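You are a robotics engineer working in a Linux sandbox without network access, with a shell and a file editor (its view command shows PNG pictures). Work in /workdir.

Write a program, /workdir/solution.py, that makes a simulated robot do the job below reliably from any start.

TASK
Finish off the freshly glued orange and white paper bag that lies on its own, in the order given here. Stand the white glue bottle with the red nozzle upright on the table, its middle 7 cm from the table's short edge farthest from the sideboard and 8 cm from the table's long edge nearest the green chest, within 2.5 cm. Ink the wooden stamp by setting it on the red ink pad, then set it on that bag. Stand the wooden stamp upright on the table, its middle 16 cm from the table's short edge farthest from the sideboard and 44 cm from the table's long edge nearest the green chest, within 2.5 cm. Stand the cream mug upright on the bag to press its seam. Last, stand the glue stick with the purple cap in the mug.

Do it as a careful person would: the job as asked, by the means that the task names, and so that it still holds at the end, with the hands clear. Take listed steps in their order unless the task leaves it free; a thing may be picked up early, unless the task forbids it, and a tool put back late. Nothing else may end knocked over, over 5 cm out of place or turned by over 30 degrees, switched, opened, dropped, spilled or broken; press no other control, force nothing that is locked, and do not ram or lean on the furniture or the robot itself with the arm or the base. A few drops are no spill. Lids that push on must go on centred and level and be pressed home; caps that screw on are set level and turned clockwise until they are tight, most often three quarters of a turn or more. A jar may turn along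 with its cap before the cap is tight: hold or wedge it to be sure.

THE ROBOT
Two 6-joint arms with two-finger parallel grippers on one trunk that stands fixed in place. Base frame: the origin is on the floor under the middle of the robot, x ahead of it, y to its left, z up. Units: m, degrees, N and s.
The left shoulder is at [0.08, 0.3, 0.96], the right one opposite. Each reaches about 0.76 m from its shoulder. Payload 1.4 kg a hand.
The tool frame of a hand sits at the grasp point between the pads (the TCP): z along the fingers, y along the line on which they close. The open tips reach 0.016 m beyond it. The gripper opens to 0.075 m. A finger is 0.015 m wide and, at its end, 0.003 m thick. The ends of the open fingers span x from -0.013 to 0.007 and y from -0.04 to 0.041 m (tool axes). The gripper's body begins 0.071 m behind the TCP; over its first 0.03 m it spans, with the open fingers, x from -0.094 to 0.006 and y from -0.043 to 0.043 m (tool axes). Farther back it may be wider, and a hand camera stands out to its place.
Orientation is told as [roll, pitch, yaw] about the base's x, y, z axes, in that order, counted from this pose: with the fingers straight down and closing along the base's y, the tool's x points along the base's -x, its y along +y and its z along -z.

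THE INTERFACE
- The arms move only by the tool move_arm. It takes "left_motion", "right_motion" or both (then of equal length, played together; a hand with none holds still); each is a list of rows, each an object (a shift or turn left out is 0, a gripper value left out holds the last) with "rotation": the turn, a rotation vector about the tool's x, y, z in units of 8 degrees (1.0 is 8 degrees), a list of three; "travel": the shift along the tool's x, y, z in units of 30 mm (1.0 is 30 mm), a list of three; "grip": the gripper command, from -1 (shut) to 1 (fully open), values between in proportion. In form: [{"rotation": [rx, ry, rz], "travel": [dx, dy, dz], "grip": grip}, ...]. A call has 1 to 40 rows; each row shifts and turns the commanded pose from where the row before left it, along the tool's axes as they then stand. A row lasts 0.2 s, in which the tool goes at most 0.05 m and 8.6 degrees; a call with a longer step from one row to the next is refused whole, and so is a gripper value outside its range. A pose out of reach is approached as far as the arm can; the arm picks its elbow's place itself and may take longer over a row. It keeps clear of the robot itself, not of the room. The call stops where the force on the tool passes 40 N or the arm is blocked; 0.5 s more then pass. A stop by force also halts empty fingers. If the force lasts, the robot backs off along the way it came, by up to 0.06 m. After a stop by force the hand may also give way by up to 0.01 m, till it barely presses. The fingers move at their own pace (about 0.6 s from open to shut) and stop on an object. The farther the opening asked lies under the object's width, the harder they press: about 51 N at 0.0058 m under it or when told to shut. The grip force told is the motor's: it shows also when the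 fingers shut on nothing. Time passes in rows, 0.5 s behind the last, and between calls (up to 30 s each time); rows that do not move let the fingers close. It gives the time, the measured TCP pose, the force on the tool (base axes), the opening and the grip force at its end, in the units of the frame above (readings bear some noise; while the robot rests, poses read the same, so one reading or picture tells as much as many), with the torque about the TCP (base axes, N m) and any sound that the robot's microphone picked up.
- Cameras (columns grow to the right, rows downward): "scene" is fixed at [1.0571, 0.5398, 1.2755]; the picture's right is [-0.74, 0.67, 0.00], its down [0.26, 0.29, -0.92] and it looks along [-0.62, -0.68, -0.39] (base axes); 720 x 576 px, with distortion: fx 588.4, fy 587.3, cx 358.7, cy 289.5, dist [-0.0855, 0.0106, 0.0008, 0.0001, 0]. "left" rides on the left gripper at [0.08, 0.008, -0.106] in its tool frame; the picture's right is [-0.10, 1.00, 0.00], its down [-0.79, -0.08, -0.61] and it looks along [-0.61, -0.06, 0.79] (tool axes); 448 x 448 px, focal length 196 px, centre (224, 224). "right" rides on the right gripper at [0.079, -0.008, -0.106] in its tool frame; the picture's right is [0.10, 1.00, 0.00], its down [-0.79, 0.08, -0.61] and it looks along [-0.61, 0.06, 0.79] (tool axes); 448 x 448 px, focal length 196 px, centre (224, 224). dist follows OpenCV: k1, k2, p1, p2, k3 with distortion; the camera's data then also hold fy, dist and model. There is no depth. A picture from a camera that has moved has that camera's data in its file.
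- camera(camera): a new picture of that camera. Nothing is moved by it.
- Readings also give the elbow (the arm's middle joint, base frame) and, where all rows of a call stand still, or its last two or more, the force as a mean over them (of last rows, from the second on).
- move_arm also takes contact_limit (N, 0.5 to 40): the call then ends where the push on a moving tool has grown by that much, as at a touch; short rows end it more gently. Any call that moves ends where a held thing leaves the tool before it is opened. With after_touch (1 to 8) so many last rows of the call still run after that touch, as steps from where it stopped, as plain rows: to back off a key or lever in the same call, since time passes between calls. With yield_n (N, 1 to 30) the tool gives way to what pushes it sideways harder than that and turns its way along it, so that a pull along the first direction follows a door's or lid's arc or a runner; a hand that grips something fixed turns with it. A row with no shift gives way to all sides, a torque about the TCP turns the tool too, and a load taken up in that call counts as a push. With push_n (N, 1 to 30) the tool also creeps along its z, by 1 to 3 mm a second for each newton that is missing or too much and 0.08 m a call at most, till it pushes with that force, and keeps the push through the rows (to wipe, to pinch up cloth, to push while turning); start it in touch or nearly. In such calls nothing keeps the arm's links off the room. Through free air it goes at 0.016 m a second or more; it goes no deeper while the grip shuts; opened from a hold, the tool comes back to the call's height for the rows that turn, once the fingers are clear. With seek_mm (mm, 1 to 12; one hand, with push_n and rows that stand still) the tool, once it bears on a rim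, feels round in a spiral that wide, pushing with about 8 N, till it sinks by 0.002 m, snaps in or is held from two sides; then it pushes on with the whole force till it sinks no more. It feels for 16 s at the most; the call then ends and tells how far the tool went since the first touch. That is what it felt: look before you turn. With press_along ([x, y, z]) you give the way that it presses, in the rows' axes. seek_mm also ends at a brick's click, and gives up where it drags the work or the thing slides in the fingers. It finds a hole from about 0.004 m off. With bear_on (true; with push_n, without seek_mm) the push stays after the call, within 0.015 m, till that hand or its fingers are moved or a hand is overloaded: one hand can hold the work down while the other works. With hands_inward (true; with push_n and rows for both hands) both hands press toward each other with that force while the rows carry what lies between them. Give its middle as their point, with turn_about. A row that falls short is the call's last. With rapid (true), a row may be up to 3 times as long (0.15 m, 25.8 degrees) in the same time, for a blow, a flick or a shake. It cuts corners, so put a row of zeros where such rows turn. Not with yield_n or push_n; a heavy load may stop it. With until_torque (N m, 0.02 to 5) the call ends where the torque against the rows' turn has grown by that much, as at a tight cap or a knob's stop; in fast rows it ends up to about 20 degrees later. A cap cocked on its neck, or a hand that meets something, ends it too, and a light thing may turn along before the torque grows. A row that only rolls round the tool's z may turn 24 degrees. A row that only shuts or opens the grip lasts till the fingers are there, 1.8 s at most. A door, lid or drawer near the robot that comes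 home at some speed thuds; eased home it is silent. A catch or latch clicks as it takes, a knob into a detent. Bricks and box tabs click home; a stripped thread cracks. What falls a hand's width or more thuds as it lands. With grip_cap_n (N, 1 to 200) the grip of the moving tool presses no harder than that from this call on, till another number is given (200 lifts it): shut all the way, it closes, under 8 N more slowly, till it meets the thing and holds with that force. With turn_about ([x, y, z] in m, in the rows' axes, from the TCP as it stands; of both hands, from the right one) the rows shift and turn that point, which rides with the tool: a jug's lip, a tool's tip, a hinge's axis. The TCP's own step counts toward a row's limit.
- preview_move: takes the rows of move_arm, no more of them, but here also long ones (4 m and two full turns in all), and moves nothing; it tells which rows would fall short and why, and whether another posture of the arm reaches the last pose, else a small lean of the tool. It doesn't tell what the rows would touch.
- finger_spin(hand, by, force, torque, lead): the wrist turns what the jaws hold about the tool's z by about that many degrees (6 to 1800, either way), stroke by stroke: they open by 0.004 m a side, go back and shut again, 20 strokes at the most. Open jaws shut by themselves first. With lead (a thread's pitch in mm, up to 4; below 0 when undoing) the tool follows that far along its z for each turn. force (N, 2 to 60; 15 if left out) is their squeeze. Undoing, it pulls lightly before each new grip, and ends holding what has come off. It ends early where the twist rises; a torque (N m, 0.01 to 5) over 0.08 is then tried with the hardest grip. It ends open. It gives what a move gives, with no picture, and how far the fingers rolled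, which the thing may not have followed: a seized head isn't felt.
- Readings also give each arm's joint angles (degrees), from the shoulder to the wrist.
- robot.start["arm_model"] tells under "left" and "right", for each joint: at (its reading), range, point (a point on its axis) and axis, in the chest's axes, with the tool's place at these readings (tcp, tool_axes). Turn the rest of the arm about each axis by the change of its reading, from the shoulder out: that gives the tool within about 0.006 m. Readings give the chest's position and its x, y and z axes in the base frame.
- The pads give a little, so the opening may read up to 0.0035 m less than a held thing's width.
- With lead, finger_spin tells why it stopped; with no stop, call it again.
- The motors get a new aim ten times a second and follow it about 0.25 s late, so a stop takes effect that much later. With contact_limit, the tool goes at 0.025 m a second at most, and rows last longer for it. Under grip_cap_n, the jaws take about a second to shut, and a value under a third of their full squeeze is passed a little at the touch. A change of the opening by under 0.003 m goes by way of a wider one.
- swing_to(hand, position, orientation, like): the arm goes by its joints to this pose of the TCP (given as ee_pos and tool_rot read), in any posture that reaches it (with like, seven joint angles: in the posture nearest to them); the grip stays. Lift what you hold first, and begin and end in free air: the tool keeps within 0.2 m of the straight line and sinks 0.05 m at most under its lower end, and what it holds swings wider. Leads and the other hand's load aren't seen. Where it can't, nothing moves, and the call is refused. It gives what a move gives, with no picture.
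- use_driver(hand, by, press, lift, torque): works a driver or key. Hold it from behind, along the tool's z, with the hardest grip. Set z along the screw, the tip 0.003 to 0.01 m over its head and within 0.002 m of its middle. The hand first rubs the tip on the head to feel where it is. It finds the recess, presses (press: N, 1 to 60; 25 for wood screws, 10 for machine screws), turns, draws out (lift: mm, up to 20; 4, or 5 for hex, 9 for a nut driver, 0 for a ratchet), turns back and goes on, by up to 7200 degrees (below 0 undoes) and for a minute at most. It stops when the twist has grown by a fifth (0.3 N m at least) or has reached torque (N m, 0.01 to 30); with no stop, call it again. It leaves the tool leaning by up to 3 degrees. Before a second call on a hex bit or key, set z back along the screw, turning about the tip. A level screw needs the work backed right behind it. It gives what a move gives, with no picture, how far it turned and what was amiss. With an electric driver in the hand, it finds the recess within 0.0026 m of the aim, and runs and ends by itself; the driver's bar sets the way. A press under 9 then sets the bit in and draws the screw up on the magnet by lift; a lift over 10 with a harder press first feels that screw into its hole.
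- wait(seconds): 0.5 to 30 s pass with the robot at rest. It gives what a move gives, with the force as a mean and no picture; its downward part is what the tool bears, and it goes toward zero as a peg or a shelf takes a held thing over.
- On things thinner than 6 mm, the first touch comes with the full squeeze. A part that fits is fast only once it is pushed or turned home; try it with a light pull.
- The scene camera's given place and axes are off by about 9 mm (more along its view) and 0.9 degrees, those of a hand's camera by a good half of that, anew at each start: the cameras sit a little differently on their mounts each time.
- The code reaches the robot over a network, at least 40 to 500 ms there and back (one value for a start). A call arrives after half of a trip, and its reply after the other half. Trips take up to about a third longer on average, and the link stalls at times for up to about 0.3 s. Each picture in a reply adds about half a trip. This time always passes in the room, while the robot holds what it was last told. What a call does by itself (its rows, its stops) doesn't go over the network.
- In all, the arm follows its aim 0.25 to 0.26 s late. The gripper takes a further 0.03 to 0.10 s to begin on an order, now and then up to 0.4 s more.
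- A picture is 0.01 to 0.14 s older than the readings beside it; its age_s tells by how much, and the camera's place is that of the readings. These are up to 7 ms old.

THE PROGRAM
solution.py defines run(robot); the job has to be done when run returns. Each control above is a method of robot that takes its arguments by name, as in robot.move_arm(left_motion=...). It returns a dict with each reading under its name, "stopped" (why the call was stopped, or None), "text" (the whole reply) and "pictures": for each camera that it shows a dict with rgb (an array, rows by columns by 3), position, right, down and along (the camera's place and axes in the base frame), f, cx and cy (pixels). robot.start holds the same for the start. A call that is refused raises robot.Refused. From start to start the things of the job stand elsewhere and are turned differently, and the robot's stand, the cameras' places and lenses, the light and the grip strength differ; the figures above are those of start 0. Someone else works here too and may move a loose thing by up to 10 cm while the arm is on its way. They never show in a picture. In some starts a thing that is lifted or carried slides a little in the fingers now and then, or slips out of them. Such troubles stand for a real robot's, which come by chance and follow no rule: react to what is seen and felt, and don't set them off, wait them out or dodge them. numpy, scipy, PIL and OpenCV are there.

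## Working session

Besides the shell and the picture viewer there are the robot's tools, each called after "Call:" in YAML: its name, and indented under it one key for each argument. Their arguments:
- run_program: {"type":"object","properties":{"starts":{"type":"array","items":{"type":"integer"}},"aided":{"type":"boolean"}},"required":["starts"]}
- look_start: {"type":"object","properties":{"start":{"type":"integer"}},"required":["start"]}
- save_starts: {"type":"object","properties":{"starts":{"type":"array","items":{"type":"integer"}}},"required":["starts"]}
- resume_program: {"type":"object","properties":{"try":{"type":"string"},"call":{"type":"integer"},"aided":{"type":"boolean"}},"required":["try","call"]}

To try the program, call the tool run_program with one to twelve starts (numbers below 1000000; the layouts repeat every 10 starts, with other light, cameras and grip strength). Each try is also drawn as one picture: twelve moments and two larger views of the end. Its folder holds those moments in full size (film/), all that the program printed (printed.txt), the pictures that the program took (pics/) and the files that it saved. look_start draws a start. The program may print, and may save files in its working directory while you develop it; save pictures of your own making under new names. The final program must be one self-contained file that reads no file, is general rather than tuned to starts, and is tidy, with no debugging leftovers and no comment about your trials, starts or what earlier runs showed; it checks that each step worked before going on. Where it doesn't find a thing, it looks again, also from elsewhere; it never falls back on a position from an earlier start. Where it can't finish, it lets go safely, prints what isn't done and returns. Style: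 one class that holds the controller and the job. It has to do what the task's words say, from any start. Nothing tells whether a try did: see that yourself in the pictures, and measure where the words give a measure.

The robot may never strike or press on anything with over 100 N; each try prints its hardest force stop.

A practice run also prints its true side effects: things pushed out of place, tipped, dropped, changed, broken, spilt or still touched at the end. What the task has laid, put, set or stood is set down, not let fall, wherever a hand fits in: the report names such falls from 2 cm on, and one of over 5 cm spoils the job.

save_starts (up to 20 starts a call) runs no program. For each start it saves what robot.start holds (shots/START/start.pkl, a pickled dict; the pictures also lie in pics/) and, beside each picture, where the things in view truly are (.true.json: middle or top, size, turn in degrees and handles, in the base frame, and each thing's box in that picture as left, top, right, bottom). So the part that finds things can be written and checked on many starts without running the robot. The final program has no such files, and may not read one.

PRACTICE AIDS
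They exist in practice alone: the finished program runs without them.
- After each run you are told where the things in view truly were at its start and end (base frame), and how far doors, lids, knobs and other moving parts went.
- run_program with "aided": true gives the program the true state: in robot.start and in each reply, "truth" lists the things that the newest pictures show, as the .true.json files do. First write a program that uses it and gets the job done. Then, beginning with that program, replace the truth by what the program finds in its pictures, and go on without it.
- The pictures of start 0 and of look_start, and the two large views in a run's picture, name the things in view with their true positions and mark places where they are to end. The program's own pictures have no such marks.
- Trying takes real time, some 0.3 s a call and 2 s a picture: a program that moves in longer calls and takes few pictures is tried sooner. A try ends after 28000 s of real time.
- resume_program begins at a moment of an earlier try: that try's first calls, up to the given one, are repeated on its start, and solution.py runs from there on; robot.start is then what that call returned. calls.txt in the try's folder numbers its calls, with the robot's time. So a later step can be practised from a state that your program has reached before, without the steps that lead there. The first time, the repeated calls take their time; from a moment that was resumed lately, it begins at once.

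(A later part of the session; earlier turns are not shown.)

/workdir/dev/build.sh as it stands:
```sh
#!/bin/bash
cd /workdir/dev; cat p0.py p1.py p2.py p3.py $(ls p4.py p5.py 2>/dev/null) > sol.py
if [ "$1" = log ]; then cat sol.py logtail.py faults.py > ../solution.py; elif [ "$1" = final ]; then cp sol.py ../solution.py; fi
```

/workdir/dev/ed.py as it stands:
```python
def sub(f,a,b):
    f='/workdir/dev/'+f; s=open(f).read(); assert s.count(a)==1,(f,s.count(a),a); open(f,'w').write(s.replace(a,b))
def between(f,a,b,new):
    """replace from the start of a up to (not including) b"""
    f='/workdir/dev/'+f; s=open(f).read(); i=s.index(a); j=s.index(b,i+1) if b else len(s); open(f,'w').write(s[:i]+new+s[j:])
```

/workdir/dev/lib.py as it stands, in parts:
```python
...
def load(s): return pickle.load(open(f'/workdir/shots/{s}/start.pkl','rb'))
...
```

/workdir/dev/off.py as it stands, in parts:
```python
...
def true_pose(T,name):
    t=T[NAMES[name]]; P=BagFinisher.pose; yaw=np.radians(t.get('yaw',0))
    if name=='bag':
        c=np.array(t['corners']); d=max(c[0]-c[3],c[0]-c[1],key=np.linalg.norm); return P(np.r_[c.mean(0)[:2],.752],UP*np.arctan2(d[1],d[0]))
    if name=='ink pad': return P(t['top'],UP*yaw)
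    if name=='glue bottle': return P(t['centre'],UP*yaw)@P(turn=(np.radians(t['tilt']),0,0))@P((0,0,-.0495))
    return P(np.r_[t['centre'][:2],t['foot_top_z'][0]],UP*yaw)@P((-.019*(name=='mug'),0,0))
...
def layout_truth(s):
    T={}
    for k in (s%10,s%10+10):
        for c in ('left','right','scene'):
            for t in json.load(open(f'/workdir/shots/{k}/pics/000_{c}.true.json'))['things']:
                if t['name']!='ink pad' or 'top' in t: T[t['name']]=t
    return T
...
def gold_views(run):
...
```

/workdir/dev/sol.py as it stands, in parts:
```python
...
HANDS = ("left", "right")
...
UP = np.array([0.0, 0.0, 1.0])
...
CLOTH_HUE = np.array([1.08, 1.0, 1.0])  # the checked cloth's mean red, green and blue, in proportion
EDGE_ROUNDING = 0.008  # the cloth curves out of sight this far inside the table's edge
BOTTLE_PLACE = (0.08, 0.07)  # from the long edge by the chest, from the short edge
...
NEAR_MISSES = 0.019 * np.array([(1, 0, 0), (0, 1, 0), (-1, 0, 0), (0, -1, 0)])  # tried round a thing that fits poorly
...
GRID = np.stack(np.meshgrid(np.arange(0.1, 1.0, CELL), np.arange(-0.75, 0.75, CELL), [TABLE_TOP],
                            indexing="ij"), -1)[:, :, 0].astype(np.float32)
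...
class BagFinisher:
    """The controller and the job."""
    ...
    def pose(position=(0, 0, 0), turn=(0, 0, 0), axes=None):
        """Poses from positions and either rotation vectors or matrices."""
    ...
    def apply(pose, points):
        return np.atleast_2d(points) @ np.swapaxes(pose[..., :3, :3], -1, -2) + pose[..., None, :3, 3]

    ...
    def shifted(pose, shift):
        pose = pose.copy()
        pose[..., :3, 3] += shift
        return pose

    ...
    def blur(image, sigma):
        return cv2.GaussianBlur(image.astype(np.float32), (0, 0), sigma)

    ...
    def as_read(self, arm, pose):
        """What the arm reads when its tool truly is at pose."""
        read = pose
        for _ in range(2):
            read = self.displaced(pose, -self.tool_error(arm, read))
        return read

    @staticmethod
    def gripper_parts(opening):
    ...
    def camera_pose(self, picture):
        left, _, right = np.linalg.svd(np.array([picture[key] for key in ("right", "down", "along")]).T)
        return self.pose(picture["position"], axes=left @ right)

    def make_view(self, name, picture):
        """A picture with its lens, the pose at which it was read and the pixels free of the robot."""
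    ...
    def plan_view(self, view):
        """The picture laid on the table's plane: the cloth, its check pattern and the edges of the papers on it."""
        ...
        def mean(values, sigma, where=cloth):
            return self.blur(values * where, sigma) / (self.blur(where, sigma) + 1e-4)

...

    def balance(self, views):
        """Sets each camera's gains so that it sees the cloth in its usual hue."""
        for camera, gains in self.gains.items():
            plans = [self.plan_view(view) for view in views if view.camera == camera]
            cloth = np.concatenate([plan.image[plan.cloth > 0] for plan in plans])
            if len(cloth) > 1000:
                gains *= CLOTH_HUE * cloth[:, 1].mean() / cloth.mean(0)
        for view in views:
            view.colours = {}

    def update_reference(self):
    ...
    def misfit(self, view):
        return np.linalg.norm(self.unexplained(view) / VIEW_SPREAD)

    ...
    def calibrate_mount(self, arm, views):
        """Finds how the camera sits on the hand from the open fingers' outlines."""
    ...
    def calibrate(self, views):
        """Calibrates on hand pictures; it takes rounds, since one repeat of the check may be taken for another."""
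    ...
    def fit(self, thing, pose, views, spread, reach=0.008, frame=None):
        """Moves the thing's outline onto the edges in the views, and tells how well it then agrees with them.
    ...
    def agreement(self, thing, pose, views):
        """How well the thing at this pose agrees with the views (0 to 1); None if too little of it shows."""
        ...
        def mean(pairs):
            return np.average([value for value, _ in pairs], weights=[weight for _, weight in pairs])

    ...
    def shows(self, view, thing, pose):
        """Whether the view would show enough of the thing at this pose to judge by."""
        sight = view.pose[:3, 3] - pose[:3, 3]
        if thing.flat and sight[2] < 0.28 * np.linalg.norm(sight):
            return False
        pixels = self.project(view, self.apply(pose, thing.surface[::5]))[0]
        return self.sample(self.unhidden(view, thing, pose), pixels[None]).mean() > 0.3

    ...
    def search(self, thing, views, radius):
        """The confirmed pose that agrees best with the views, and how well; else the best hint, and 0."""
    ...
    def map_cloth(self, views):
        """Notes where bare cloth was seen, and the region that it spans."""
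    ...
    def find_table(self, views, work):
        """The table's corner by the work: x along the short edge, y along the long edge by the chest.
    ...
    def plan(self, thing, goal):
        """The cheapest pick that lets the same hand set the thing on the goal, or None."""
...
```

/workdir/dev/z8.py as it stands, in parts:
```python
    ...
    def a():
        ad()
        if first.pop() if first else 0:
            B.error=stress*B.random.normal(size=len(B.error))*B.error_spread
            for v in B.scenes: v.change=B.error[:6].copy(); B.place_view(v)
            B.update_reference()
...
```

```bash
cd /workdir; ls runs/022_start9145/pics | grep png | tr '\n' ' '; cat runs/022_start9145/pics/000_scene.json | head -c 900; echo; cat dev/z8.py; cat dev/logtail.py
python - <<'EOF'
import glob,cv2,numpy as np
fs=sorted(glob.glob('/workdir/runs/022_start9145/pics/*.png'))
sc=cv2.imread([f for f in fs if 'scene' in f][1])
h=[cv2.resize(cv2.imread(f),(288,288)) for f in ([f for f in fs if 'left' in f][1:3]+[f for f in fs if 'right' in f][1:3])]
cv2.imwrite('/workdir/dev/a.png',np.hstack([sc,np.vstack([np.hstack(h[:2]),np.hstack(h[2:])])]))
EOF
```

```text
000_left.png 000_right.png 000_scene.png 003_left.png 006_left.png 008_left.png 010_left.png 014_right.png 017_right.png 019_right.png 022_right.png 025_scene.png 028_left.png 030_left.png 032_left.png 035_left.png 039_right.png 042_right.png 044_right.png 047_right.png 049_scene.png 052_left.png 054_left.png 056_left.png 058_left.png 062_right.png 064_right.png 066_right.png 069_right.png 071_scene.png {"position": [1.2206, 0.1583, 1.1086], "right": [-0.2482, 0.9687, 0.0], "down": [0.1968, 0.0504, -0.9791], "along": [-0.9485, -0.243, -0.2032], "f": 607.8, "cx": 358.7, "cy": 289.5, "fy": 606.6, "dist": [-0.0855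, 0.0106, 0.0008, 0.0001, 0], "model": "radial", "age_s": 0.085}
# calibration benchmark with keep_better: z8.py first step seed stress force [runs]
from off import *
seed,stress,force=int(sys.argv[3]),float(sys.argv[4]),int(sys.argv[5])
for run in (GOLD[int(sys.argv[1])::int(sys.argv[2])] if len(sys.argv)<7 else sys.argv[6:]):
    k=GOLD.index(run); t0=time.time()
    B,V,G=gold_views(run); B.random=np.random.default_rng([seed,k])
    def state():
        return ''.join('-' if p is None else ('.' if np.median(np.linalg.norm(B.on_table(v,p[0])-B.on_table(B.scenes[0],p[1]),axis=1))<.008 else 'X') if not B.unmatched([v]) else 'u' for v,p in zip(V,G['pairs']))
    ad=B.adjust; first=[1]
    def a():
        ad()
        if first.pop() if first else 0:
            B.error=stress*B.random.normal(size=len(B.error))*B.error_spread
            for v in B.scenes: v.change=B.error[:6].copy(); B.place_view(v)
            B.update_reference()
    B.adjust=a
    mt=B.reconcile; hist=[]
    def m(views): mt(views); hist.append(state())
    B.reconcile=m; kb=B.keep_better; cnt=[0]
    def keep(views,best):
        cnt[0]+=1
        if force and cnt[0]==force:
            yaw=np.pi/4*(run[-1]=='1')+B.random.integers(4)*np.pi/2; who=[('left',),('right',),HANDS][(k+seed)%3]
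            for v in B.matched:
                if v.camera in who: v.change[:2]+=.0394*np.array([np.cos(yaw),np.sin(yaw)]); B.place_view(v)
            B.matched=[v for v in B.matched if B.match_view(v)]; hist.append('>')
        r=kb(views,best); hist.append(f'({r.merit:.0f})'); return r
    B.keep_better=keep
    B.calibrate(V)
    print('BAD' if 'X' in state() else 'ok ',run.ljust(14),*hist,len(B.matched),round(max(map(B.misfit,B.matched)),1),round(time.time()-t0),flush=True)


# ---- development logging (not part of the final program)
import pickle as _pickle, traceback as _traceback, time as _time
_run = run
class _Logged:
    def __init__(s, robot):
        s._r = robot; s.Refused = robot.Refused; s.log = []; s.notes = []
        s.start = {k: v for k, v in robot.start.items() if k != 'truth'}
        s._keep('start', {}, robot.start)
    def _keep(s, name, kw, r):
        d = {k: v for k, v in r.items() if k not in ('pictures', 'text')}
        d['pictures'] = {c: dict(p) for c, p in (r.get('pictures') or {}).items()}
        d['call'] = name; d['args'] = kw; d['text'] = ' | '.join(l for l in r.get('text', '').split('\n') if l[:5] not in ('left_', 'right', 'chest', 'truth', 'left ') and l[:2] != 't:')[:300]
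        s.log.append(d)
    def __getattr__(s, name):
        def f(**kw):
            r = getattr(s._r, name)(**kw); s._keep(name, kw, r)
            return {k: v for k, v in r.items() if k != 'truth'}
        return f
def run(robot):
    R = _Logged(robot); t0 = _time.time()
    try:
        _run(R)
    except Exception:
        print(_traceback.format_exc()[-1200:])
    _pickle.dump(R.log, open('log.pkl', 'wb'))
    print('calls', len(R.log), 'real', round(_time.time() - t0))
def _wrap(name):
    f = getattr(BagFinisher, name)
    def g(self, *a, **k):
        t0 = _time.time(); n0 = len(self.robot.log); r = f(self, *a, **k)
        info = {'n0': n0, 'n': len(self.robot.log), 'name': name, 'time': _time.time() - t0,
                'poses': {n: None if t.pose is None else t.pose.copy() for n, t in self.things.items()},
                'missing': [n for n, t in self.things.items() if t.missing],
                'tools': {h: self.tool(x) for h, x in self.arms.items()}, 'table': self.table,
                'grasps': {h: x.grasp if x.load else None for h, x in self.arms.items()},
                'thing': next((x.name for x in a if hasattr(x, 'surface')), None) or next((x.load.name for x in self.arms.values() if x.load), None)}
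        if name == 'plan_next': info['r'] = r and dict(thing=r.thing.name, hand=r.arm.hand, cost=r.cost, grasp=r.grasp, shift=r.shift, place=r.placing.pose, aside=r.aside is not None)
        elif name == 'take_view': info['r'] = dict(cam=a[0], pose=r.pose.copy(), origin=r.origin.copy(), matched=any(v is r for v in self.matched), free=np.packbits(r.free > 0))
        elif name == 'carry': info['r'] = r and r.pose
        elif name == 'move_to': info['r'] = (r, self.difference(a[1], self.tool(a[0])))
        elif name == 'attempt': info['r'] = (a[0].text, r); info['thing'] = a[0].thing.name; _pickle.dump(self.robot.log, open('log.pkl', 'wb'))
        elif name == 'revise': info['r'] = [s.done for s in a[0]]
        elif name in ('line_up', 'still_fits'): info['r'] = bool(r)
        else: info['r'] = r
        if name != 'fit' or a[0].name != 'fingers': self.robot.log[0].setdefault('notes', []).append(info)
        return r
    setattr(BagFinisher, name, g)
for _n in ('recognise survey plan_next take_view fit search track review check_load pick_up carry set_down move_to attempt find travel revise line_up still_fits put_aside inspect approach').split():
    _wrap(_n)
```

View /workdir/dev/a.png

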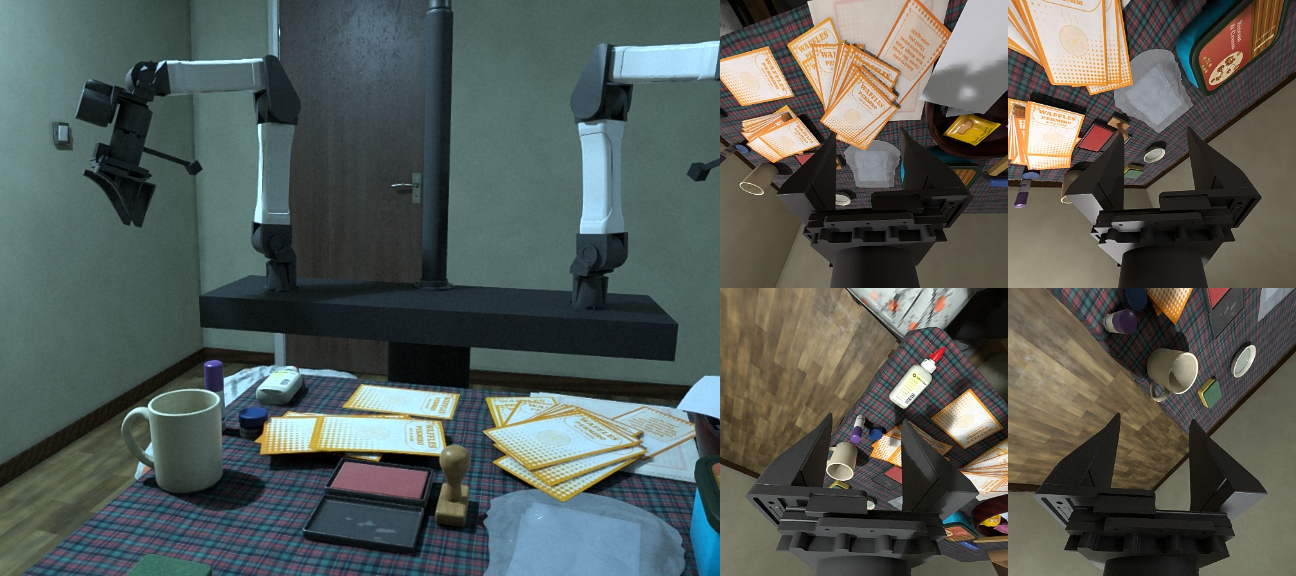

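```bash
cd /workdir; cat dev/off.py; ls shots | wc -l; ls shots | sort -n | tr '\n' ' '; df -h /workdir | tail -1
```

```text
import sys,time; sys.path.insert(0,'/workdir/dev')
from lib import load,truth,table,pickle,np,cv2,json
from mont import mont
from sol import *
np.set_printoptions(precision=1,suppress=True,linewidth=200)
def draw(B,view,items,k=1.5):
    im=cv2.resize(view.rgb[...,::-1],None,fx=k,fy=k,interpolation=cv2.INTER_CUBIC)
    for thing,pose in items:
        if pose is None: continue
        for _,px,_,_ in B.outline(view,thing,pose,np.ones_like(view.free)):
            for p in px: cv2.circle(im,np.int32((p*k-.5)*4).tolist(),3,(0,255,0),-1,shift=2)
    return im
def from_log(run,idx):
    log=pickle.load(open(f'/workdir/runs/{run}/log.pkl','rb'))
    B=BagFinisher(Record(start=log[0])); B.scenes=[B.make_view('scene',log[0]['pictures']['scene'])]
    V=[B.make_view(h,log[0]['pictures'][h]) for h in HANDS]
    for i in idx:
        B.reading=log[i]; V.append(B.make_view(log[i]['tag'],log[i]['pictures'][log[i]['tag']]))
    return B,V,log
NAMES={'glue bottle':'glue bottle','stamp':'rubber stamp','mug':'mug','glue stick':'glue stick','ink pad':'ink pad','bag':'folded bag blank'}
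def true_pose(T,name):
    t=T[NAMES[name]]; P=BagFinisher.pose; yaw=np.radians(t.get('yaw',0))
    if name=='bag':
        c=np.array(t['corners']); d=max(c[0]-c[3],c[0]-c[1],key=np.linalg.norm); return P(np.r_[c.mean(0)[:2],.752],UP*np.arctan2(d[1],d[0]))
    if name=='ink pad': return P(t['top'],UP*yaw)
    if name=='glue bottle': return P(t['centre'],UP*yaw)@P(turn=(np.radians(t['tilt']),0,0))@P((0,0,-.0495))
    return P(np.r_[t['centre'][:2],t['foot_top_z'][0]],UP*yaw)@P((-.019*(name=='mug'),0,0))
def getlog(run): return pickle.load(open(f'/workdir/runs/{run}/log.pkl','rb'))
def survey_views(run,n=10):
    log=getlog(run); st=log[0]
    B=BagFinisher(Record(start=st)); B.scenes=[B.make_view('scene',st['pictures']['scene'])]
    V=[B.make_view(h,st['pictures'][h]) for h in HANDS]
    for e in log[1:]:
        if e['call']!='camera': B.reading.update({k:v for k,v in e.items() if k!='pictures'}); continue
        c=e['args']['camera']; v=B.make_view(c,e['pictures'][c])
        if c=='scene': B.scenes.append(v); break
        V.append(v)
    return B,V,log
def layout_truth(s):
    T={}
    for k in (s%10,s%10+10):
        for c in ('left','right','scene'):
            for t in json.load(open(f'/workdir/shots/{k}/pics/000_{c}.true.json'))['things']:
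                if t['name']!='ink pad' or 'top' in t: T[t['name']]=t
    return T
RUNS=[0,1,2,3,4,5,8,9,11,16]
def gold_views(run):
    log=pickle.load(open(f'/workdir/dev/gold/{run}.log','rb')); st=log[0]
    B=BagFinisher(Record(start=st)); B.scenes=[B.make_view('scene',st['pictures']['scene'])]
    V=[B.make_view(h,st['pictures'][h]) for h in HANDS]
    for e in log[1:]:
        if e['call']!='camera': B.reading.update({k:v for k,v in e.items() if k!='pictures'}); continue
        c=e['args']['camera']; v=B.make_view(c,e['pictures'][c])
        if c=='scene': B.scenes.append(v); break
        V.append(v)
    return B,V,pickle.load(open(f'/workdir/dev/gold/{run}.pkl','rb'))
import glob as _g,os as _o
GOLD=sorted(_o.path.basename(p)[:-4] for p in _g.glob('/workdir/dev/gold/*.pkl'))
def gold_state(run):
    B,V,G=gold_views(run); B.gains=G['gains']; B.error=G['error'].copy()
    for h in HANDS: B.arms[h].mount=G['mounts'][h]
    for v in B.scenes: v.change=B.error[:6].copy(); B.place_view(v)
    for v,p in zip(V,G['pairs']):
        B.expect(v)
        if p is not None: v.pairs=p; B.matched.append(v)
    B.update_reference(); B.adjust(); return B,V,G
def planning_state(run):
    """a controller with the run's own surveyed things, table and clutter (cached)"""
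    f=f'/tmp/plan_{run}.pkl'
    B,V,log=survey_views(run); notes=log[0]['notes']; s=[n for n in notes if n['name']=='survey'][0]
    for k,p in s['poses'].items(): B.things[k].pose=p.copy(); B.things[k].missing=False
    B.table=s['table']
    if not _o.path.exists(f):
        for t in B.things.values(): t.pose=None
        B.calibrate(V); B.map_cloth(V+[B.scenes[-1]]); pickle.dump((B.cloth,B.on_cloth,B.error),open(f,'wb'))
        for k,p in s['poses'].items(): B.things[k].pose=p.copy()
    B.cloth,B.on_cloth,B.error=pickle.load(open(f,'rb')); B.map_clutter()
    return B,log,notes
20
0 1 2 3 4 5 6 7 8 9 10 11 12 13 14 15 16 17 18 19 /dev/vda        252G   16G   66G  20% /
```

Call:
save_starts:
  starts: [9145,20001,20002,20003,20004,20005,20006,20007,20008,20009,20010,20011,20012,20013,20014,20015,20016,20017,20018,20019]

```text
shots/9145: start.pkl, pics/000_scene.true.json, pics/000_right.true.json, pics/000_left.true.json
shots/20001: start.pkl, pics/000_scene.true.json, pics/000_right.true.json, pics/000_left.true.json
shots/20002: start.pkl, pics/000_scene.true.json, pics/000_right.true.json, pics/000_left.true.json
shots/20003: start.pkl, pics/000_scene.true.json, pics/000_right.true.json, pics/000_left.true.json
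shots/20004: start.pkl, pics/000_scene.true.json, pics/000_right.true.json, pics/000_left.true.json
shots/20005: start.pkl, pics/000_scene.true.json, pics/000_right.true.json, pics/000_left.true.json
shots/20006: start.pkl, pics/000_scene.true.json, pics/000_right.true.json, pics/000_left.true.json
shots/20007: start.pkl, pics/000_scene.true.json, pics/000_right.true.json, pics/000_left.true.json
shots/20008: start.pkl, pics/000_scene.true.json, pics/000_right.true.json, pics/000_left.true.json
shots/20009: start.pkl, pics/000_scene.true.json, pics/000_right.true.json, pics/000_left.true.json
shots/20010: start.pkl, pics/000_scene.true.json, pics/000_right.true.json, pics/000_left.true.json
shots/20011: start.pkl, pics/000_scene.true.json, pics/000_right.true.json, pics/000_left.true.json
shots/20012: start.pkl, pics/000_scene.true.json, pics/000_right.true.json, pics/000_left.true.json
shots/20013: start.pkl, pics/000_scene.true.json, pics/000_right.true.json, pics/000_left.true.json
shots/20014: start.pkl, pics/000_scene.true.json, pics/000_right.true.json, pics/000_left.true.json
shots/20015: start.pkl, pics/000_scene.true.json, pics/000_right.true.json, pics/000_left.true.json
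shots/20016: start.pkl, pics/000_scene.true.json, pics/000_right.true.json, pics/000_left.true.json
shots/20017: start.pkl, pics/000_scene.true.json, pics/000_right.true.json, pics/000_left.true.json
shots/20018: start.pkl, pics/000_scene.true.json, pics/000_right.true.json, pics/000_left.true.json
shots/20019: start.pkl, pics/000_scene.true.json, pics/000_right.true.json, pics/000_left.true.json
```

```bash
cd /workdir && export OMP_NUM_THREADS=1 OPENBLAS_NUM_THREADS=1; cat > dev/c1.py <<'EOF'
# colour casts of the start pictures: cloth cells found with gains 1, and the cloth's true mean hue
from off import *
import glob,os
CORNER={0:(.29,-.31,0),1:(.459,-.049,45),2:(.24,-.26,0),3:(.24,-.36,0),4:(.29,-.36,0),5:(.24,-.26,0),6:(.24,-.31,0),7:(.24,-.31,0),8:(.19,-.31,0),9:(.24,-.31,0)}
def starts():
    seen={}
    for d in sorted(glob.glob('/workdir/runs/0*_start*'))+sorted(glob.glob('/workdir/shots/*')):
        s=int(os.path.basename(d).split('start')[-1])
        if os.path.exists(d+'/pics/000_scene.png'): seen[s]=d
    return seen
def picture(d,c,n='000'):
    p=json.load(open(f'{d}/pics/{n}_{c}.json')); p['rgb']=cv2.imread(f'{d}/pics/{n}_{c}.png')[...,::-1].copy(); return p
def true_gain(B,v,s):
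    x,y,a=CORNER[s%10]; T=B.pose((x,y,.75),np.radians(a)*UP); loc=B.apply(np.linalg.inv(T),GRID)
    g=B.gains[v.camera].copy(); B.gains[v.camera][:]=1; p=B.plan_view(v); B.gains[v.camera][:]=g
    inside=p.seen&(loc[...,0]>.03)&(loc[...,0]<.62)&(loc[...,1]>.03)&(loc[...,1]<.6)
    im=B.blur(p.image,4)[inside]; L=im.sum(-1); im=im[L<1.4*np.percentile(L,30)]
    ratio=np.median(im/im[:,1:2],0); return CLOTH_HUE/ratio,int(p.cloth.sum()),float(np.median(im.sum(-1)))
if __name__=='__main__':
    st=pickle.load(open('/workdir/shots/9145/start.pkl','rb')); out=[]
    for s,d in starts().items():
        B=BagFinisher(Record(start=st)); v=B.make_view('scene',picture(d,'scene')); B.scenes=[v]
        g,n,L=true_gain(B,v,s)
        out.append((s,g[0],g[2],n,L))
    pickle.dump(out,open('/tmp/casts.pkl','wb')); a=np.array(out); np.set_printoptions(precision=3)
    print(len(a),'starts; log gain sd',np.log(a[:,1:3]).std(0),'mean',np.log(a[:,1:3]).mean(0),'corr',np.corrcoef(np.log(a[:,1:3]).T)[0,1])
    for r in sorted(out,key=lambda r:r[3])[:14]: print('start %d needs gains r %.2f b %.2f; cloth cells with gains 1: %d; light %.0f'%r)
    print('largest casts'); 
    for r in sorted(out,key=lambda r:-np.hypot(np.log(r[1]),np.log(r[2])))[:10]: print('start %d r %.2f b %.2f cells %d light %.0f'%r)
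    print('light pct',np.percentile(a[:,4],[0,5,50,95,100]))
EOF
timeout 500 python dev/c1.py
```

```text
153 starts; log gain sd [0.049 0.044] mean [-0.01   0.022] corr -0.778835880006235
start 9145 needs gains r 1.33 b 0.87; cloth cells with gains 1: 3015; light 209
start 205 needs gains r 0.99 b 1.07; cloth cells with gains 1: 16139; light 233
start 207 needs gains r 0.90 b 1.12; cloth cells with gains 1: 18196; light 178
start 104 needs gains r 0.94 b 1.16; cloth cells with gains 1: 20084; light 187
start 118 needs gains r 0.94 b 1.09; cloth cells with gains 1: 20687; light 190
start 512 needs gains r 0.94 b 1.10; cloth cells with gains 1: 20745; light 196
start 20003 needs gains r 0.94 b 1.12; cloth cells with gains 1: 21044; light 178
start 12 needs gains r 0.95 b 1.08; cloth cells with gains 1: 22629; light 221
start 20012 needs gains r 1.14 b 0.93; cloth cells with gains 1: 22746; light 269
start 7623 needs gains r 0.97 b 1.08; cloth cells with gains 1: 23484; light 248
start 8353 needs gains r 0.96 b 1.07; cloth cells with gains 1: 23827; light 245
start 7 needs gains r 0.99 b 1.04; cloth cells with gains 1: 24106; light 211
start 112 needs gains r 1.04 b 1.00; cloth cells with gains 1: 24803; light 175
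start 5 needs gains r 0.99 b 1.02; cloth cells with gains 1: 25102; light 213
largest casts
start 9145 r 1.33 b 0.87 cells 3015 light 209
start 104 r 0.94 b 1.16 cells 20084 light 187
start 20012 r 1.14 b 0.93 cells 22746 light 269
start 207 r 0.90 b 1.12 cells 18196 light 178
start 518 r 0.90 b 1.10 cells 26044 light 161
start 409 r 0.91 b 1.10 cells 25160 light 199
start 20003 r 0.94 b 1.12 cells 21044 light 178
start 20014 r 0.92 b 1.09 cells 31001 light 230
start 512 r 0.94 b 1.10 cells 20745 light 196
start 208 r 0.92 b 1.08 cells 29132 light 175
light pct [160.756 175.95  211.634 270.113 309.078]
```

```bash
cd /workdir && export OMP_NUM_THREADS=1 OPENBLAS_NUM_THREADS=1; cat > dev/c2.py <<'EOF'
# survey views rebuilt from the pictures of an unaided run
from c1 import *
def set_tool(B,h,T):
    B.reading[h+'_ee_pos']=T[:3,3].tolist(); B.reading[h+'_tool_rot']=Rotation.from_matrix(T[:3,:3]*[-1,1,-1]).as_euler('xyz',degrees=True).tolist()
def parked(B,h):
    side=np.sign(B.arms[h].base[1]); set_tool(B,h,B.pose((0.26,0.5*side,1.02),(0,0,0.7*side))@B.pose(turn=(0,np.pi-0.3,0)))
def rebuilt(d,st):
    B=BagFinisher(Record(start=st)); B.scenes=[B.make_view('scene',st['pictures']['scene'])]
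    V=[B.make_view(h,st['pictures'][h]) for h in HANDS]
    for f in sorted(glob.glob(d+'/pics/*.png'))[3:]:
        n,c=os.path.basename(f)[:-4].split('_')
        for h in HANDS: parked(B,h)
        if c=='scene':
            p=dict(st['pictures']['scene']); p['rgb']=cv2.imread(f)[...,::-1].copy(); B.scenes.append(B.make_view(c,p)); break
        p=picture(d,c,n); set_tool(B,c,B.camera_pose(p)@np.linalg.inv(B.arms[c].given_mount)); V.append(B.make_view(c,p))
    return B,V
if __name__=='__main__':
    np.set_printoptions(precision=2)
    B,V=rebuilt('/workdir/runs/022_start9145',pickle.load(open('/workdir/shots/9145/start.pkl','rb')))
    ims=[]
    for k in range(7):
        p=B.plan_view(B.scenes[1]); print(k,B.gains,int(p.cloth.sum()))
        if k in(0,2,6):
            im=np.uint8(np.clip(p.image*1.5,0,255))[...,::-1].copy(); im[p.cloth>0,1]=200; ims.append(im[:,150:620])
        B.balance(V+B.scenes)
    cv2.imwrite('/workdir/dev/a.png',np.hstack(ims))
    B,V=rebuilt('/workdir/runs/022_start9145',pickle.load(open('/workdir/shots/9145/start.pkl','rb')))
    B.calibrate(V); print('as is: matched',len(B.matched),B.gains['scene'])
    B,V=rebuilt('/workdir/runs/022_start9145',pickle.load(open('/workdir/shots/9145/start.pkl','rb')))
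    B.gains['scene'][:]=(1.33,1,.87); B.calibrate(V); print('gains preset: matched',len(B.matched),B.gains['scene'],[round(B.misfit(v),1) for v in B.matched])
EOF
timeout 500 python dev/c2.py
```

```text
0 {'scene': array([1., 1., 1.]), 'left': array([1., 1., 1.]), 'right': array([1., 1., 1.])} 2982
1 {'scene': array([0.9 , 1.  , 0.89]), 'left': array([1.  , 1.  , 0.96]), 'right': array([1.04, 1.  , 0.96])} 3294
2 {'scene': array([0.89, 1.  , 0.89]), 'left': array([1.  , 1.  , 0.96]), 'right': array([1.05, 1.  , 0.96])} 3271
3 {'scene': array([0.88, 1.  , 0.88]), 'left': array([1.  , 1.  , 0.96]), 'right': array([1.05, 1.  , 0.96])} 3263
4 {'scene': array([0.88, 1.  , 0.88]), 'left': array([1.  , 1.  , 0.96]), 'right': array([1.05, 1.  , 0.96])} 3256
5 {'scene': array([0.88, 1.  , 0.88]), 'left': array([1.  , 1.  , 0.96]), 'right': array([1.05, 1.  , 0.96])} 3251
6 {'scene': array([0.88, 1.  , 0.88]), 'left': array([1.  , 1.  , 0.96]), 'right': array([1.05, 1.  , 0.96])} 3252
as is: matched 0 [0.89 1.   0.89]
gains preset: matched 10 [1.36 1.   0.83] [np.float64(1.4), np.float64(1.0), np.float64(1.1), np.float64(1.1), np.float64(0.4), np.float64(2.6), np.float64(1.7), np.float64(1.5), np.float64(1.0), np.float64(2.3)]
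```

View /workdir/dev/a.png

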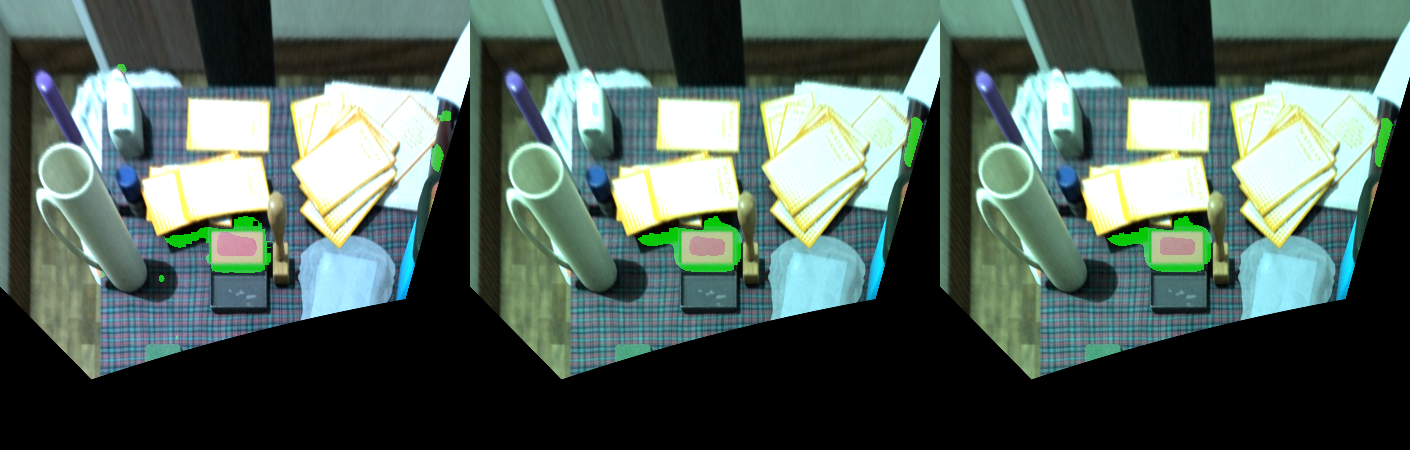

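```bash
cd /workdir && export OMP_NUM_THREADS=1 OPENBLAS_NUM_THREADS=1; mkdir -p dev/old8 && cp dev/p?.py dev/old8/
cd dev && python - <<'EOF'
from ed import sub
sub('p0.py','''EDGE_ROUNDING = ''','''CASTS = np.exp(list(itertools.product((0, -0.18, 0.18, -0.36, 0.36), [0], (0, -0.2, 0.2))))  # gains to try for that
EDGE_ROUNDING = ''')
sub('p2.py','''    def balance(self, views):
        """Sets each camera's gains so that it sees the cloth in its usual hue."""
        for camera, gains in self.gains.items():
            plans = [self.plan_view(view) for view in views if view.camera == camera]
            cloth = np.concatenate([plan.image[plan.cloth > 0] for plan in plans])
            if len(cloth) > 1000:
                gains *= CLOTH_HUE * cloth[:, 1].mean() / cloth.mean(0)
        for view in views:
            view.colours = {}
''','''    def balance(self, camera, views):
        """Sets the camera's gains so that it sees the cloth in its usual hue, from those that show the most of it."""
        def cloth_colours(gains, views):
            self.gains[camera] = gains
            return np.concatenate([plan.image[plan.cloth > 0] for plan in map(self.plan_view, views)])

        gains = max(CASTS, key=lambda cast: len(cloth_colours(cast, views[-2:])))
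        for _ in range(3):
            cloth = cloth_colours(gains, views)
            if len(cloth) > 1000:
                gains = gains * CLOTH_HUE * cloth[:, 1].mean() / cloth.mean(0)
        self.gains[camera] = gains
        for view in views:
            view.colours = {}
''')
sub('p2.py','''        for _ in range(2):
            self.balance(views + self.scenes)
        for arm in self.arms.values():
            self.calibrate_mount(arm, [view for view in views if view.arm is arm])
''','''        self.balance("scene", self.scenes)
        for arm in self.arms.values():
            own = [view for view in views if view.arm is arm]
            self.balance(arm.hand, own)
            self.calibrate_mount(arm, own)
''')
EOF
./build.sh && cat > c3.py <<'EOF'
# white balance under made-up casts, on gold surveys: c3.py first step seed size
from c2 import *
np.set_printoptions(precision=2)
seed,size=int(sys.argv[3]),float(sys.argv[4])
for run in GOLD[int(sys.argv[1])::int(sys.argv[2])]:
    B,V,G=gold_views(run); rng=np.random.default_rng([seed,GOLD.index(run)]); out=[]; t0=time.time()
    for cam in B.gains:
        t=size*rng.uniform(-1,1); cast=np.exp([t+rng.normal()*.05,0,-.7*t+rng.normal()*.05]); own=[v for v in V+B.scenes if v.camera==cam]
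        for v in own:
            burnt=v.rgb.min(-1,keepdims=True)>=250; v.rgb=np.where(burnt,v.rgb,np.uint8(np.clip(v.rgb/cast,0,255)))
        B.balance(cam,own); out.append((np.log(cast*G['gains'][cam])[::2],np.log(B.gains[cam]/cast/G['gains'][cam])[::2]))
    worst=max(np.abs(e).max() for _,e in out)
    print('BAD' if worst>.04 else 'ok ',run.ljust(14),*[f'{c}{e}' for c,e in out if np.abs(e).max()==worst],round(time.time()-t0,1),flush=True)
EOF
(timeout 550 python c3.py 0 4 0 0.4 > /tmp/c3a.txt & timeout 550 python c3.py 1 4 0 0.4 > /tmp/c3b.txt; wait); cat /tmp/c3a.txt /tmp/c3b.txt | sort | cut -c1-70 | awk 'NR<=6'; cat /tmp/c3?.txt | cut -c1-3 | sort | uniq -c; awk 'length>120' sol.py | wc -l
```

```text
ok  005_start0     [-0.43  0.3 ][0.   0.01] 10.8
ok  005_start1     [ 0.29 -0.14][0.01 0.01] 10.0
ok  005_start2     [ 0.28 -0.19][0.01 0.  ] 11.2
ok  005_start3     [-0.25  0.11][0.01 0.01] 12.2
ok  005_start8     [-0.39  0.18][0.01 0.01] 9.5
ok  005_start9     [ 0.24 -0.16][0.01 0.01] 9.7
     42 ok 
0
```

```bash
cd /workdir && export OMP_NUM_THREADS=1 OPENBLAS_NUM_THREADS=1; cmp solution.py dev/final_021.py && echo "solution.py = final_021 (without the balance fix)"
cd dev && cat > c4.py <<'EOF'
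# calibrate and recognise on the rebuilt survey of an unaided run: c4.py run start
from c2 import *
np.set_printoptions(precision=2)
s=int(sys.argv[2]); B,V=rebuilt(f'/workdir/runs/{sys.argv[1]}_start{s}',pickle.load(open(f'/workdir/shots/{s}/start.pkl','rb')))
t0=time.time(); B.calibrate(V); print('matched',len(B.matched),B.gains,'misfit',round(max(map(B.misfit,B.matched)),1),round(time.time()-t0),'s')
V.append(B.scenes[-1]); B.map_cloth(V); T=layout_truth(s)
for t in B.things.values():
    p,q=B.search(t,V,.17); t.pose,t.missing=p,False
    print(t.name.ljust(12),'q %.2f sure %.2f'%(q,t.sure),'scene alone %.2f'%(B.agreement(t,p,[V[-1]]) or 0),'err mm',((p-true_pose(T,t.name))[:3,3]*1000).round())
tb=B.find_table(V,B.things['bag'].pose[:3,3]); print('table',tb[:2,3].round(3).tolist(),'true',CORNER[s%10])
EOF
timeout 400 python c4.py 022 9145
```

```text
solution.py = final_021 (without the balance fix)
matched 10 {'scene': array([1.37, 1.  , 0.83]), 'left': array([1.  , 1.  , 0.96]), 'right': array([1.05, 1.  , 0.96])} misfit 2.7 39 s
glue stick   q 0.70 sure 0.50 scene alone 0.72 err mm [ 8. -5.  1.]
glue bottle  q 0.89 sure 0.55 scene alone 0.73 err mm [ 8. -3.  0.]
stamp        q 0.91 sure 0.55 scene alone 0.93 err mm [11. -7. -0.]
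mug          q 0.92 sure 0.62 scene alone 0.91 err mm [ 8. -8.  2.]
ink pad      q 0.97 sure 0.75 scene alone 0.94 err mm [11. -6. -0.]
bag          q 0.99 sure 0.86 scene alone 0.97 err mm [10. -4. -0.]
table [0.251, -0.264] true (0.24, -0.26, 0)
```

Call:
save_starts:
  starts: [20020,20021,20022,20023,20024,20025,20026,20027,20028,20029,20030,20031,20032,20033,20034,20035,20036,20037,20038,20039]

```text
shots/20020: start.pkl, pics/000_scene.true.json, pics/000_right.true.json, pics/000_left.true.json
shots/20021: start.pkl, pics/000_scene.true.json, pics/000_right.true.json, pics/000_left.true.json
shots/20022: start.pkl, pics/000_scene.true.json, pics/000_right.true.json, pics/000_left.true.json
shots/20023: start.pkl, pics/000_scene.true.json, pics/000_right.true.json, pics/000_left.true.json
shots/20024: start.pkl, pics/000_scene.true.json, pics/000_right.true.json, pics/000_left.true.json
shots/20025: start.pkl, pics/000_scene.true.json, pics/000_right.true.json, pics/000_left.true.json
shots/20026: start.pkl, pics/000_scene.true.json, pics/000_right.true.json, pics/000_left.true.json
shots/20027: start.pkl, pics/000_scene.true.json, pics/000_right.true.json, pics/000_left.true.json
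shots/20028: start.pkl, pics/000_scene.true.json, pics/000_right.true.json, pics/000_left.true.json
shots/20029: start.pkl, pics/000_scene.true.json, pics/000_right.true.json, pics/000_left.true.json
shots/20030: start.pkl, pics/000_scene.true.json, pics/000_right.true.json, pics/000_left.true.json
shots/20031: start.pkl, pics/000_scene.true.json, pics/000_right.true.json, pics/000_left.true.json
shots/20032: start.pkl, pics/000_scene.true.json, pics/000_right.true.json, pics/000_left.true.json
shots/20033: start.pkl, pics/000_scene.true.json, pics/000_right.true.json, pics/000_left.true.json
shots/20034: start.pkl, pics/000_scene.true.json, pics/000_right.true.json, pics/000_left.true.json
shots/20035: start.pkl, pics/000_scene.true.json, pics/000_right.true.json, pics/000_left.true.json
shots/20036: start.pkl, pics/000_scene.true.json, pics/000_right.true.json, pics/000_left.true.json
shots/20037: start.pkl, pics/000_scene.true.json, pics/000_right.true.json, pics/000_left.true.json
shots/20038: start.pkl, pics/000_scene.true.json, pics/000_right.true.json, pics/000_left.true.json
shots/20039: start.pkl, pics/000_scene.true.json, pics/000_right.true.json, pics/000_left.true.json
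```

Call:
save_starts:
  starts: [20040,20041,20042,20043,20044,20045,20046,20047,20048,20049,20050,20051,20052,20053,20054,20055,20056,20057,20058,20059]

```text
shots/20040: start.pkl, pics/000_scene.true.json, pics/000_right.true.json, pics/000_left.true.json
shots/20041: start.pkl, pics/000_scene.true.json, pics/000_right.true.json, pics/000_left.true.json
shots/20042: start.pkl, pics/000_scene.true.json, pics/000_right.true.json, pics/000_left.true.json
shots/20043: start.pkl, pics/000_scene.true.json, pics/000_right.true.json, pics/000_left.true.json
shots/20044: start.pkl, pics/000_scene.true.json, pics/000_right.true.json, pics/000_left.true.json
shots/20045: start.pkl, pics/000_scene.true.json, pics/000_right.true.json, pics/000_left.true.json
shots/20046: start.pkl, pics/000_scene.true.json, pics/000_right.true.json, pics/000_left.true.json
shots/20047: start.pkl, pics/000_scene.true.json, pics/000_right.true.json, pics/000_left.true.json
shots/20048: start.pkl, pics/000_scene.true.json, pics/000_right.true.json, pics/000_left.true.json
shots/20049: start.pkl, pics/000_scene.true.json, pics/000_right.true.json, pics/000_left.true.json
shots/20050: start.pkl, pics/000_scene.true.json, pics/000_right.true.json, pics/000_left.true.json
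shots/20051: start.pkl, pics/000_scene.true.json, pics/000_right.true.json, pics/000_left.true.json
shots/20052: start.pkl, pics/000_scene.true.json, pics/000_right.true.json, pics/000_left.true.json
shots/20053: start.pkl, pics/000_scene.true.json, pics/000_right.true.json, pics/000_left.true.json
shots/20054: start.pkl, pics/000_scene.true.json, pics/000_right.true.json, pics/000_left.true.json
shots/20055: start.pkl, pics/000_scene.true.json, pics/000_right.true.json, pics/000_left.true.json
shots/20056: start.pkl, pics/000_scene.true.json, pics/000_right.true.json, pics/000_left.true.json
shots/20057: start.pkl, pics/000_scene.true.json, pics/000_right.true.json, pics/000_left.true.json
shots/20058: start.pkl, pics/000_scene.true.json, pics/000_right.true.json, pics/000_left.true.json
shots/20059: start.pkl, pics/000_scene.true.json, pics/000_right.true.json, pics/000_left.true.json
```

Call:
save_starts:
  starts: [20060,20061,20062,20063,20064,20065,20066,20067,20068,20069,20070,20071,20072,20073,20074,20075,20076,20077,20078,20079]

```text
shots/20060: start.pkl, pics/000_scene.true.json, pics/000_right.true.json, pics/000_left.true.json
shots/20061: start.pkl, pics/000_scene.true.json, pics/000_right.true.json, pics/000_left.true.json
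shots/20062: start.pkl, pics/000_scene.true.json, pics/000_right.true.json, pics/000_left.true.json
shots/20063: start.pkl, pics/000_scene.true.json, pics/000_right.true.json, pics/000_left.true.json
shots/20064: start.pkl, pics/000_scene.true.json, pics/000_right.true.json, pics/000_left.true.json
shots/20065: start.pkl, pics/000_scene.true.json, pics/000_right.true.json, pics/000_left.true.json
shots/20066: start.pkl, pics/000_scene.true.json, pics/000_right.true.json, pics/000_left.true.json
shots/20067: start.pkl, pics/000_scene.true.json, pics/000_right.true.json, pics/000_left.true.json
shots/20068: start.pkl, pics/000_scene.true.json, pics/000_right.true.json, pics/000_left.true.json
shots/20069: start.pkl, pics/000_scene.true.json, pics/000_right.true.json, pics/000_left.true.json
shots/20070: start.pkl, pics/000_scene.true.json, pics/000_right.true.json, pics/000_left.true.json
shots/20071: start.pkl, pics/000_scene.true.json, pics/000_right.true.json, pics/000_left.true.json
shots/20072: start.pkl, pics/000_scene.true.json, pics/000_right.true.json, pics/000_left.true.json
shots/20073: start.pkl, pics/000_scene.true.json, pics/000_right.true.json, pics/000_left.true.json
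shots/20074: start.pkl, pics/000_scene.true.json, pics/000_right.true.json, pics/000_left.true.json
shots/20075: start.pkl, pics/000_scene.true.json, pics/000_right.true.json, pics/000_left.true.json
shots/20076: start.pkl, pics/000_scene.true.json, pics/000_right.true.json, pics/000_left.true.json
shots/20077: start.pkl, pics/000_scene.true.json, pics/000_right.true.json, pics/000_left.true.json
shots/20078: start.pkl, pics/000_scene.true.json, pics/000_right.true.json, pics/000_left.true.json
shots/20079: start.pkl, pics/000_scene.true.json, pics/000_right.true.json, pics/000_left.true.json
```

Call:
save_starts:
  starts: [20080,20081,20082,20083,20084,20085,20086,20087,20088,20089,20090,20091,20092,20093,20094,20095,20096,20097,20098,20099]

```text
shots/20080: start.pkl, pics/000_scene.true.json, pics/000_right.true.json, pics/000_left.true.json
shots/20081: start.pkl, pics/000_scene.true.json, pics/000_right.true.json, pics/000_left.true.json
shots/20082: start.pkl, pics/000_scene.true.json, pics/000_right.true.json, pics/000_left.true.json
shots/20083: start.pkl, pics/000_scene.true.json, pics/000_right.true.json, pics/000_left.true.json
shots/20084: start.pkl, pics/000_scene.true.json, pics/000_right.true.json, pics/000_left.true.json
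shots/20085: start.pkl, pics/000_scene.true.json, pics/000_right.true.json, pics/000_left.true.json
shots/20086: start.pkl, pics/000_scene.true.json, pics/000_right.true.json, pics/000_left.true.json
shots/20087: start.pkl, pics/000_scene.true.json, pics/000_right.true.json, pics/000_left.true.json
shots/20088: start.pkl, pics/000_scene.true.json, pics/000_right.true.json, pics/000_left.true.json
shots/20089: start.pkl, pics/000_scene.true.json, pics/000_right.true.json, pics/000_left.true.json
shots/20090: start.pkl, pics/000_scene.true.json, pics/000_right.true.json, pics/000_left.true.json
shots/20091: start.pkl, pics/000_scene.true.json, pics/000_right.true.json, pics/000_left.true.json
shots/20092: start.pkl, pics/000_scene.true.json, pics/000_right.true.json, pics/000_left.true.json
shots/20093: start.pkl, pics/000_scene.true.json, pics/000_right.true.json, pics/000_left.true.json
shots/20094: start.pkl, pics/000_scene.true.json, pics/000_right.true.json, pics/000_left.true.json
shots/20095: start.pkl, pics/000_scene.true.json, pics/000_right.true.json, pics/000_left.true.json
shots/20096: start.pkl, pics/000_scene.true.json, pics/000_right.true.json, pics/000_left.true.json
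shots/20097: start.pkl, pics/000_scene.true.json, pics/000_right.true.json, pics/000_left.true.json
shots/20098: start.pkl, pics/000_scene.true.json, pics/000_right.true.json, pics/000_left.true.json
shots/20099: start.pkl, pics/000_scene.true.json, pics/000_right.true.json, pics/000_left.true.json
```

```bash
cd /workdir/dev && export OMP_NUM_THREADS=1 OPENBLAS_NUM_THREADS=1; cat > c5.py <<'EOF'
# screen start pictures: gains, cloth cells, light, grain, sharpness, agreement of the things in the scene picture. c5.py first step
from c1 import *
st0=pickle.load(open('/workdir/shots/9145/start.pkl','rb'))
os.makedirs('/tmp/c5',exist_ok=True)
for s,d in list(starts().items())[int(sys.argv[1])::int(sys.argv[2])]:
    if os.path.exists(f'/tmp/c5/{s}.pkl'): continue
    st=pickle.load(open(d+'/start.pkl','rb')) if 'shots' in d else st0
    B=BagFinisher(Record(start=st)); r={'ran':bool(glob.glob(f'/workdir/runs/*_start{s}'))}
    for c in ('scene','left','right'):
        p=picture(d,c); g=p['rgb'].astype(np.float32).mean(-1); hp=g-cv2.medianBlur(g,3)
        gx=np.hypot(*np.gradient(cv2.GaussianBlur(g,(0,0),.5))); gy=np.hypot(*np.gradient(cv2.GaussianBlur(g,(0,0),2)))
        r[c]=dict(light=float(np.median(g)),grain=float(np.abs(hp)[gy<np.percentile(gy,30)].mean()),sharp=float(np.percentile(gx,99.5)/np.percentile(gy,99.5)),burnt=float((p['rgb'].min(-1)>250).mean()))
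        if c=='right' or (c=='left' and 'shots' not in d): continue
        v=B.make_view(c,p); B.balance(c,[v]); r[c].update(r=B.gains[c][0],b=B.gains[c][2],cells=int(B.plan_view(v).cloth.sum()))
        if c=='scene': scene=v
    T=layout_truth(s)
    for t in B.things.values(): t.pose,t.missing=true_pose(T,t.name),False
    r['q']={}
    for t in B.things.values():
        if B.shows(scene,t,t.pose):
            r['q'][t.name]=max((B.fit(t,B.shifted(t.pose,k),[scene],[.012,.012,.012,.01,.01,.03],.016)[1] or 0) for k in (np.zeros(3),*(.8*NEAR_MISSES)))/t.sure
    pickle.dump(r,open(f'/tmp/c5/{s}.pkl','wb'))
EOF
(timeout 570 python c5.py 0 2 & timeout 570 python c5.py 1 2; wait) 2>&1 | tail -5; ls /tmp/c5 | wc -l
```

```text
233
```

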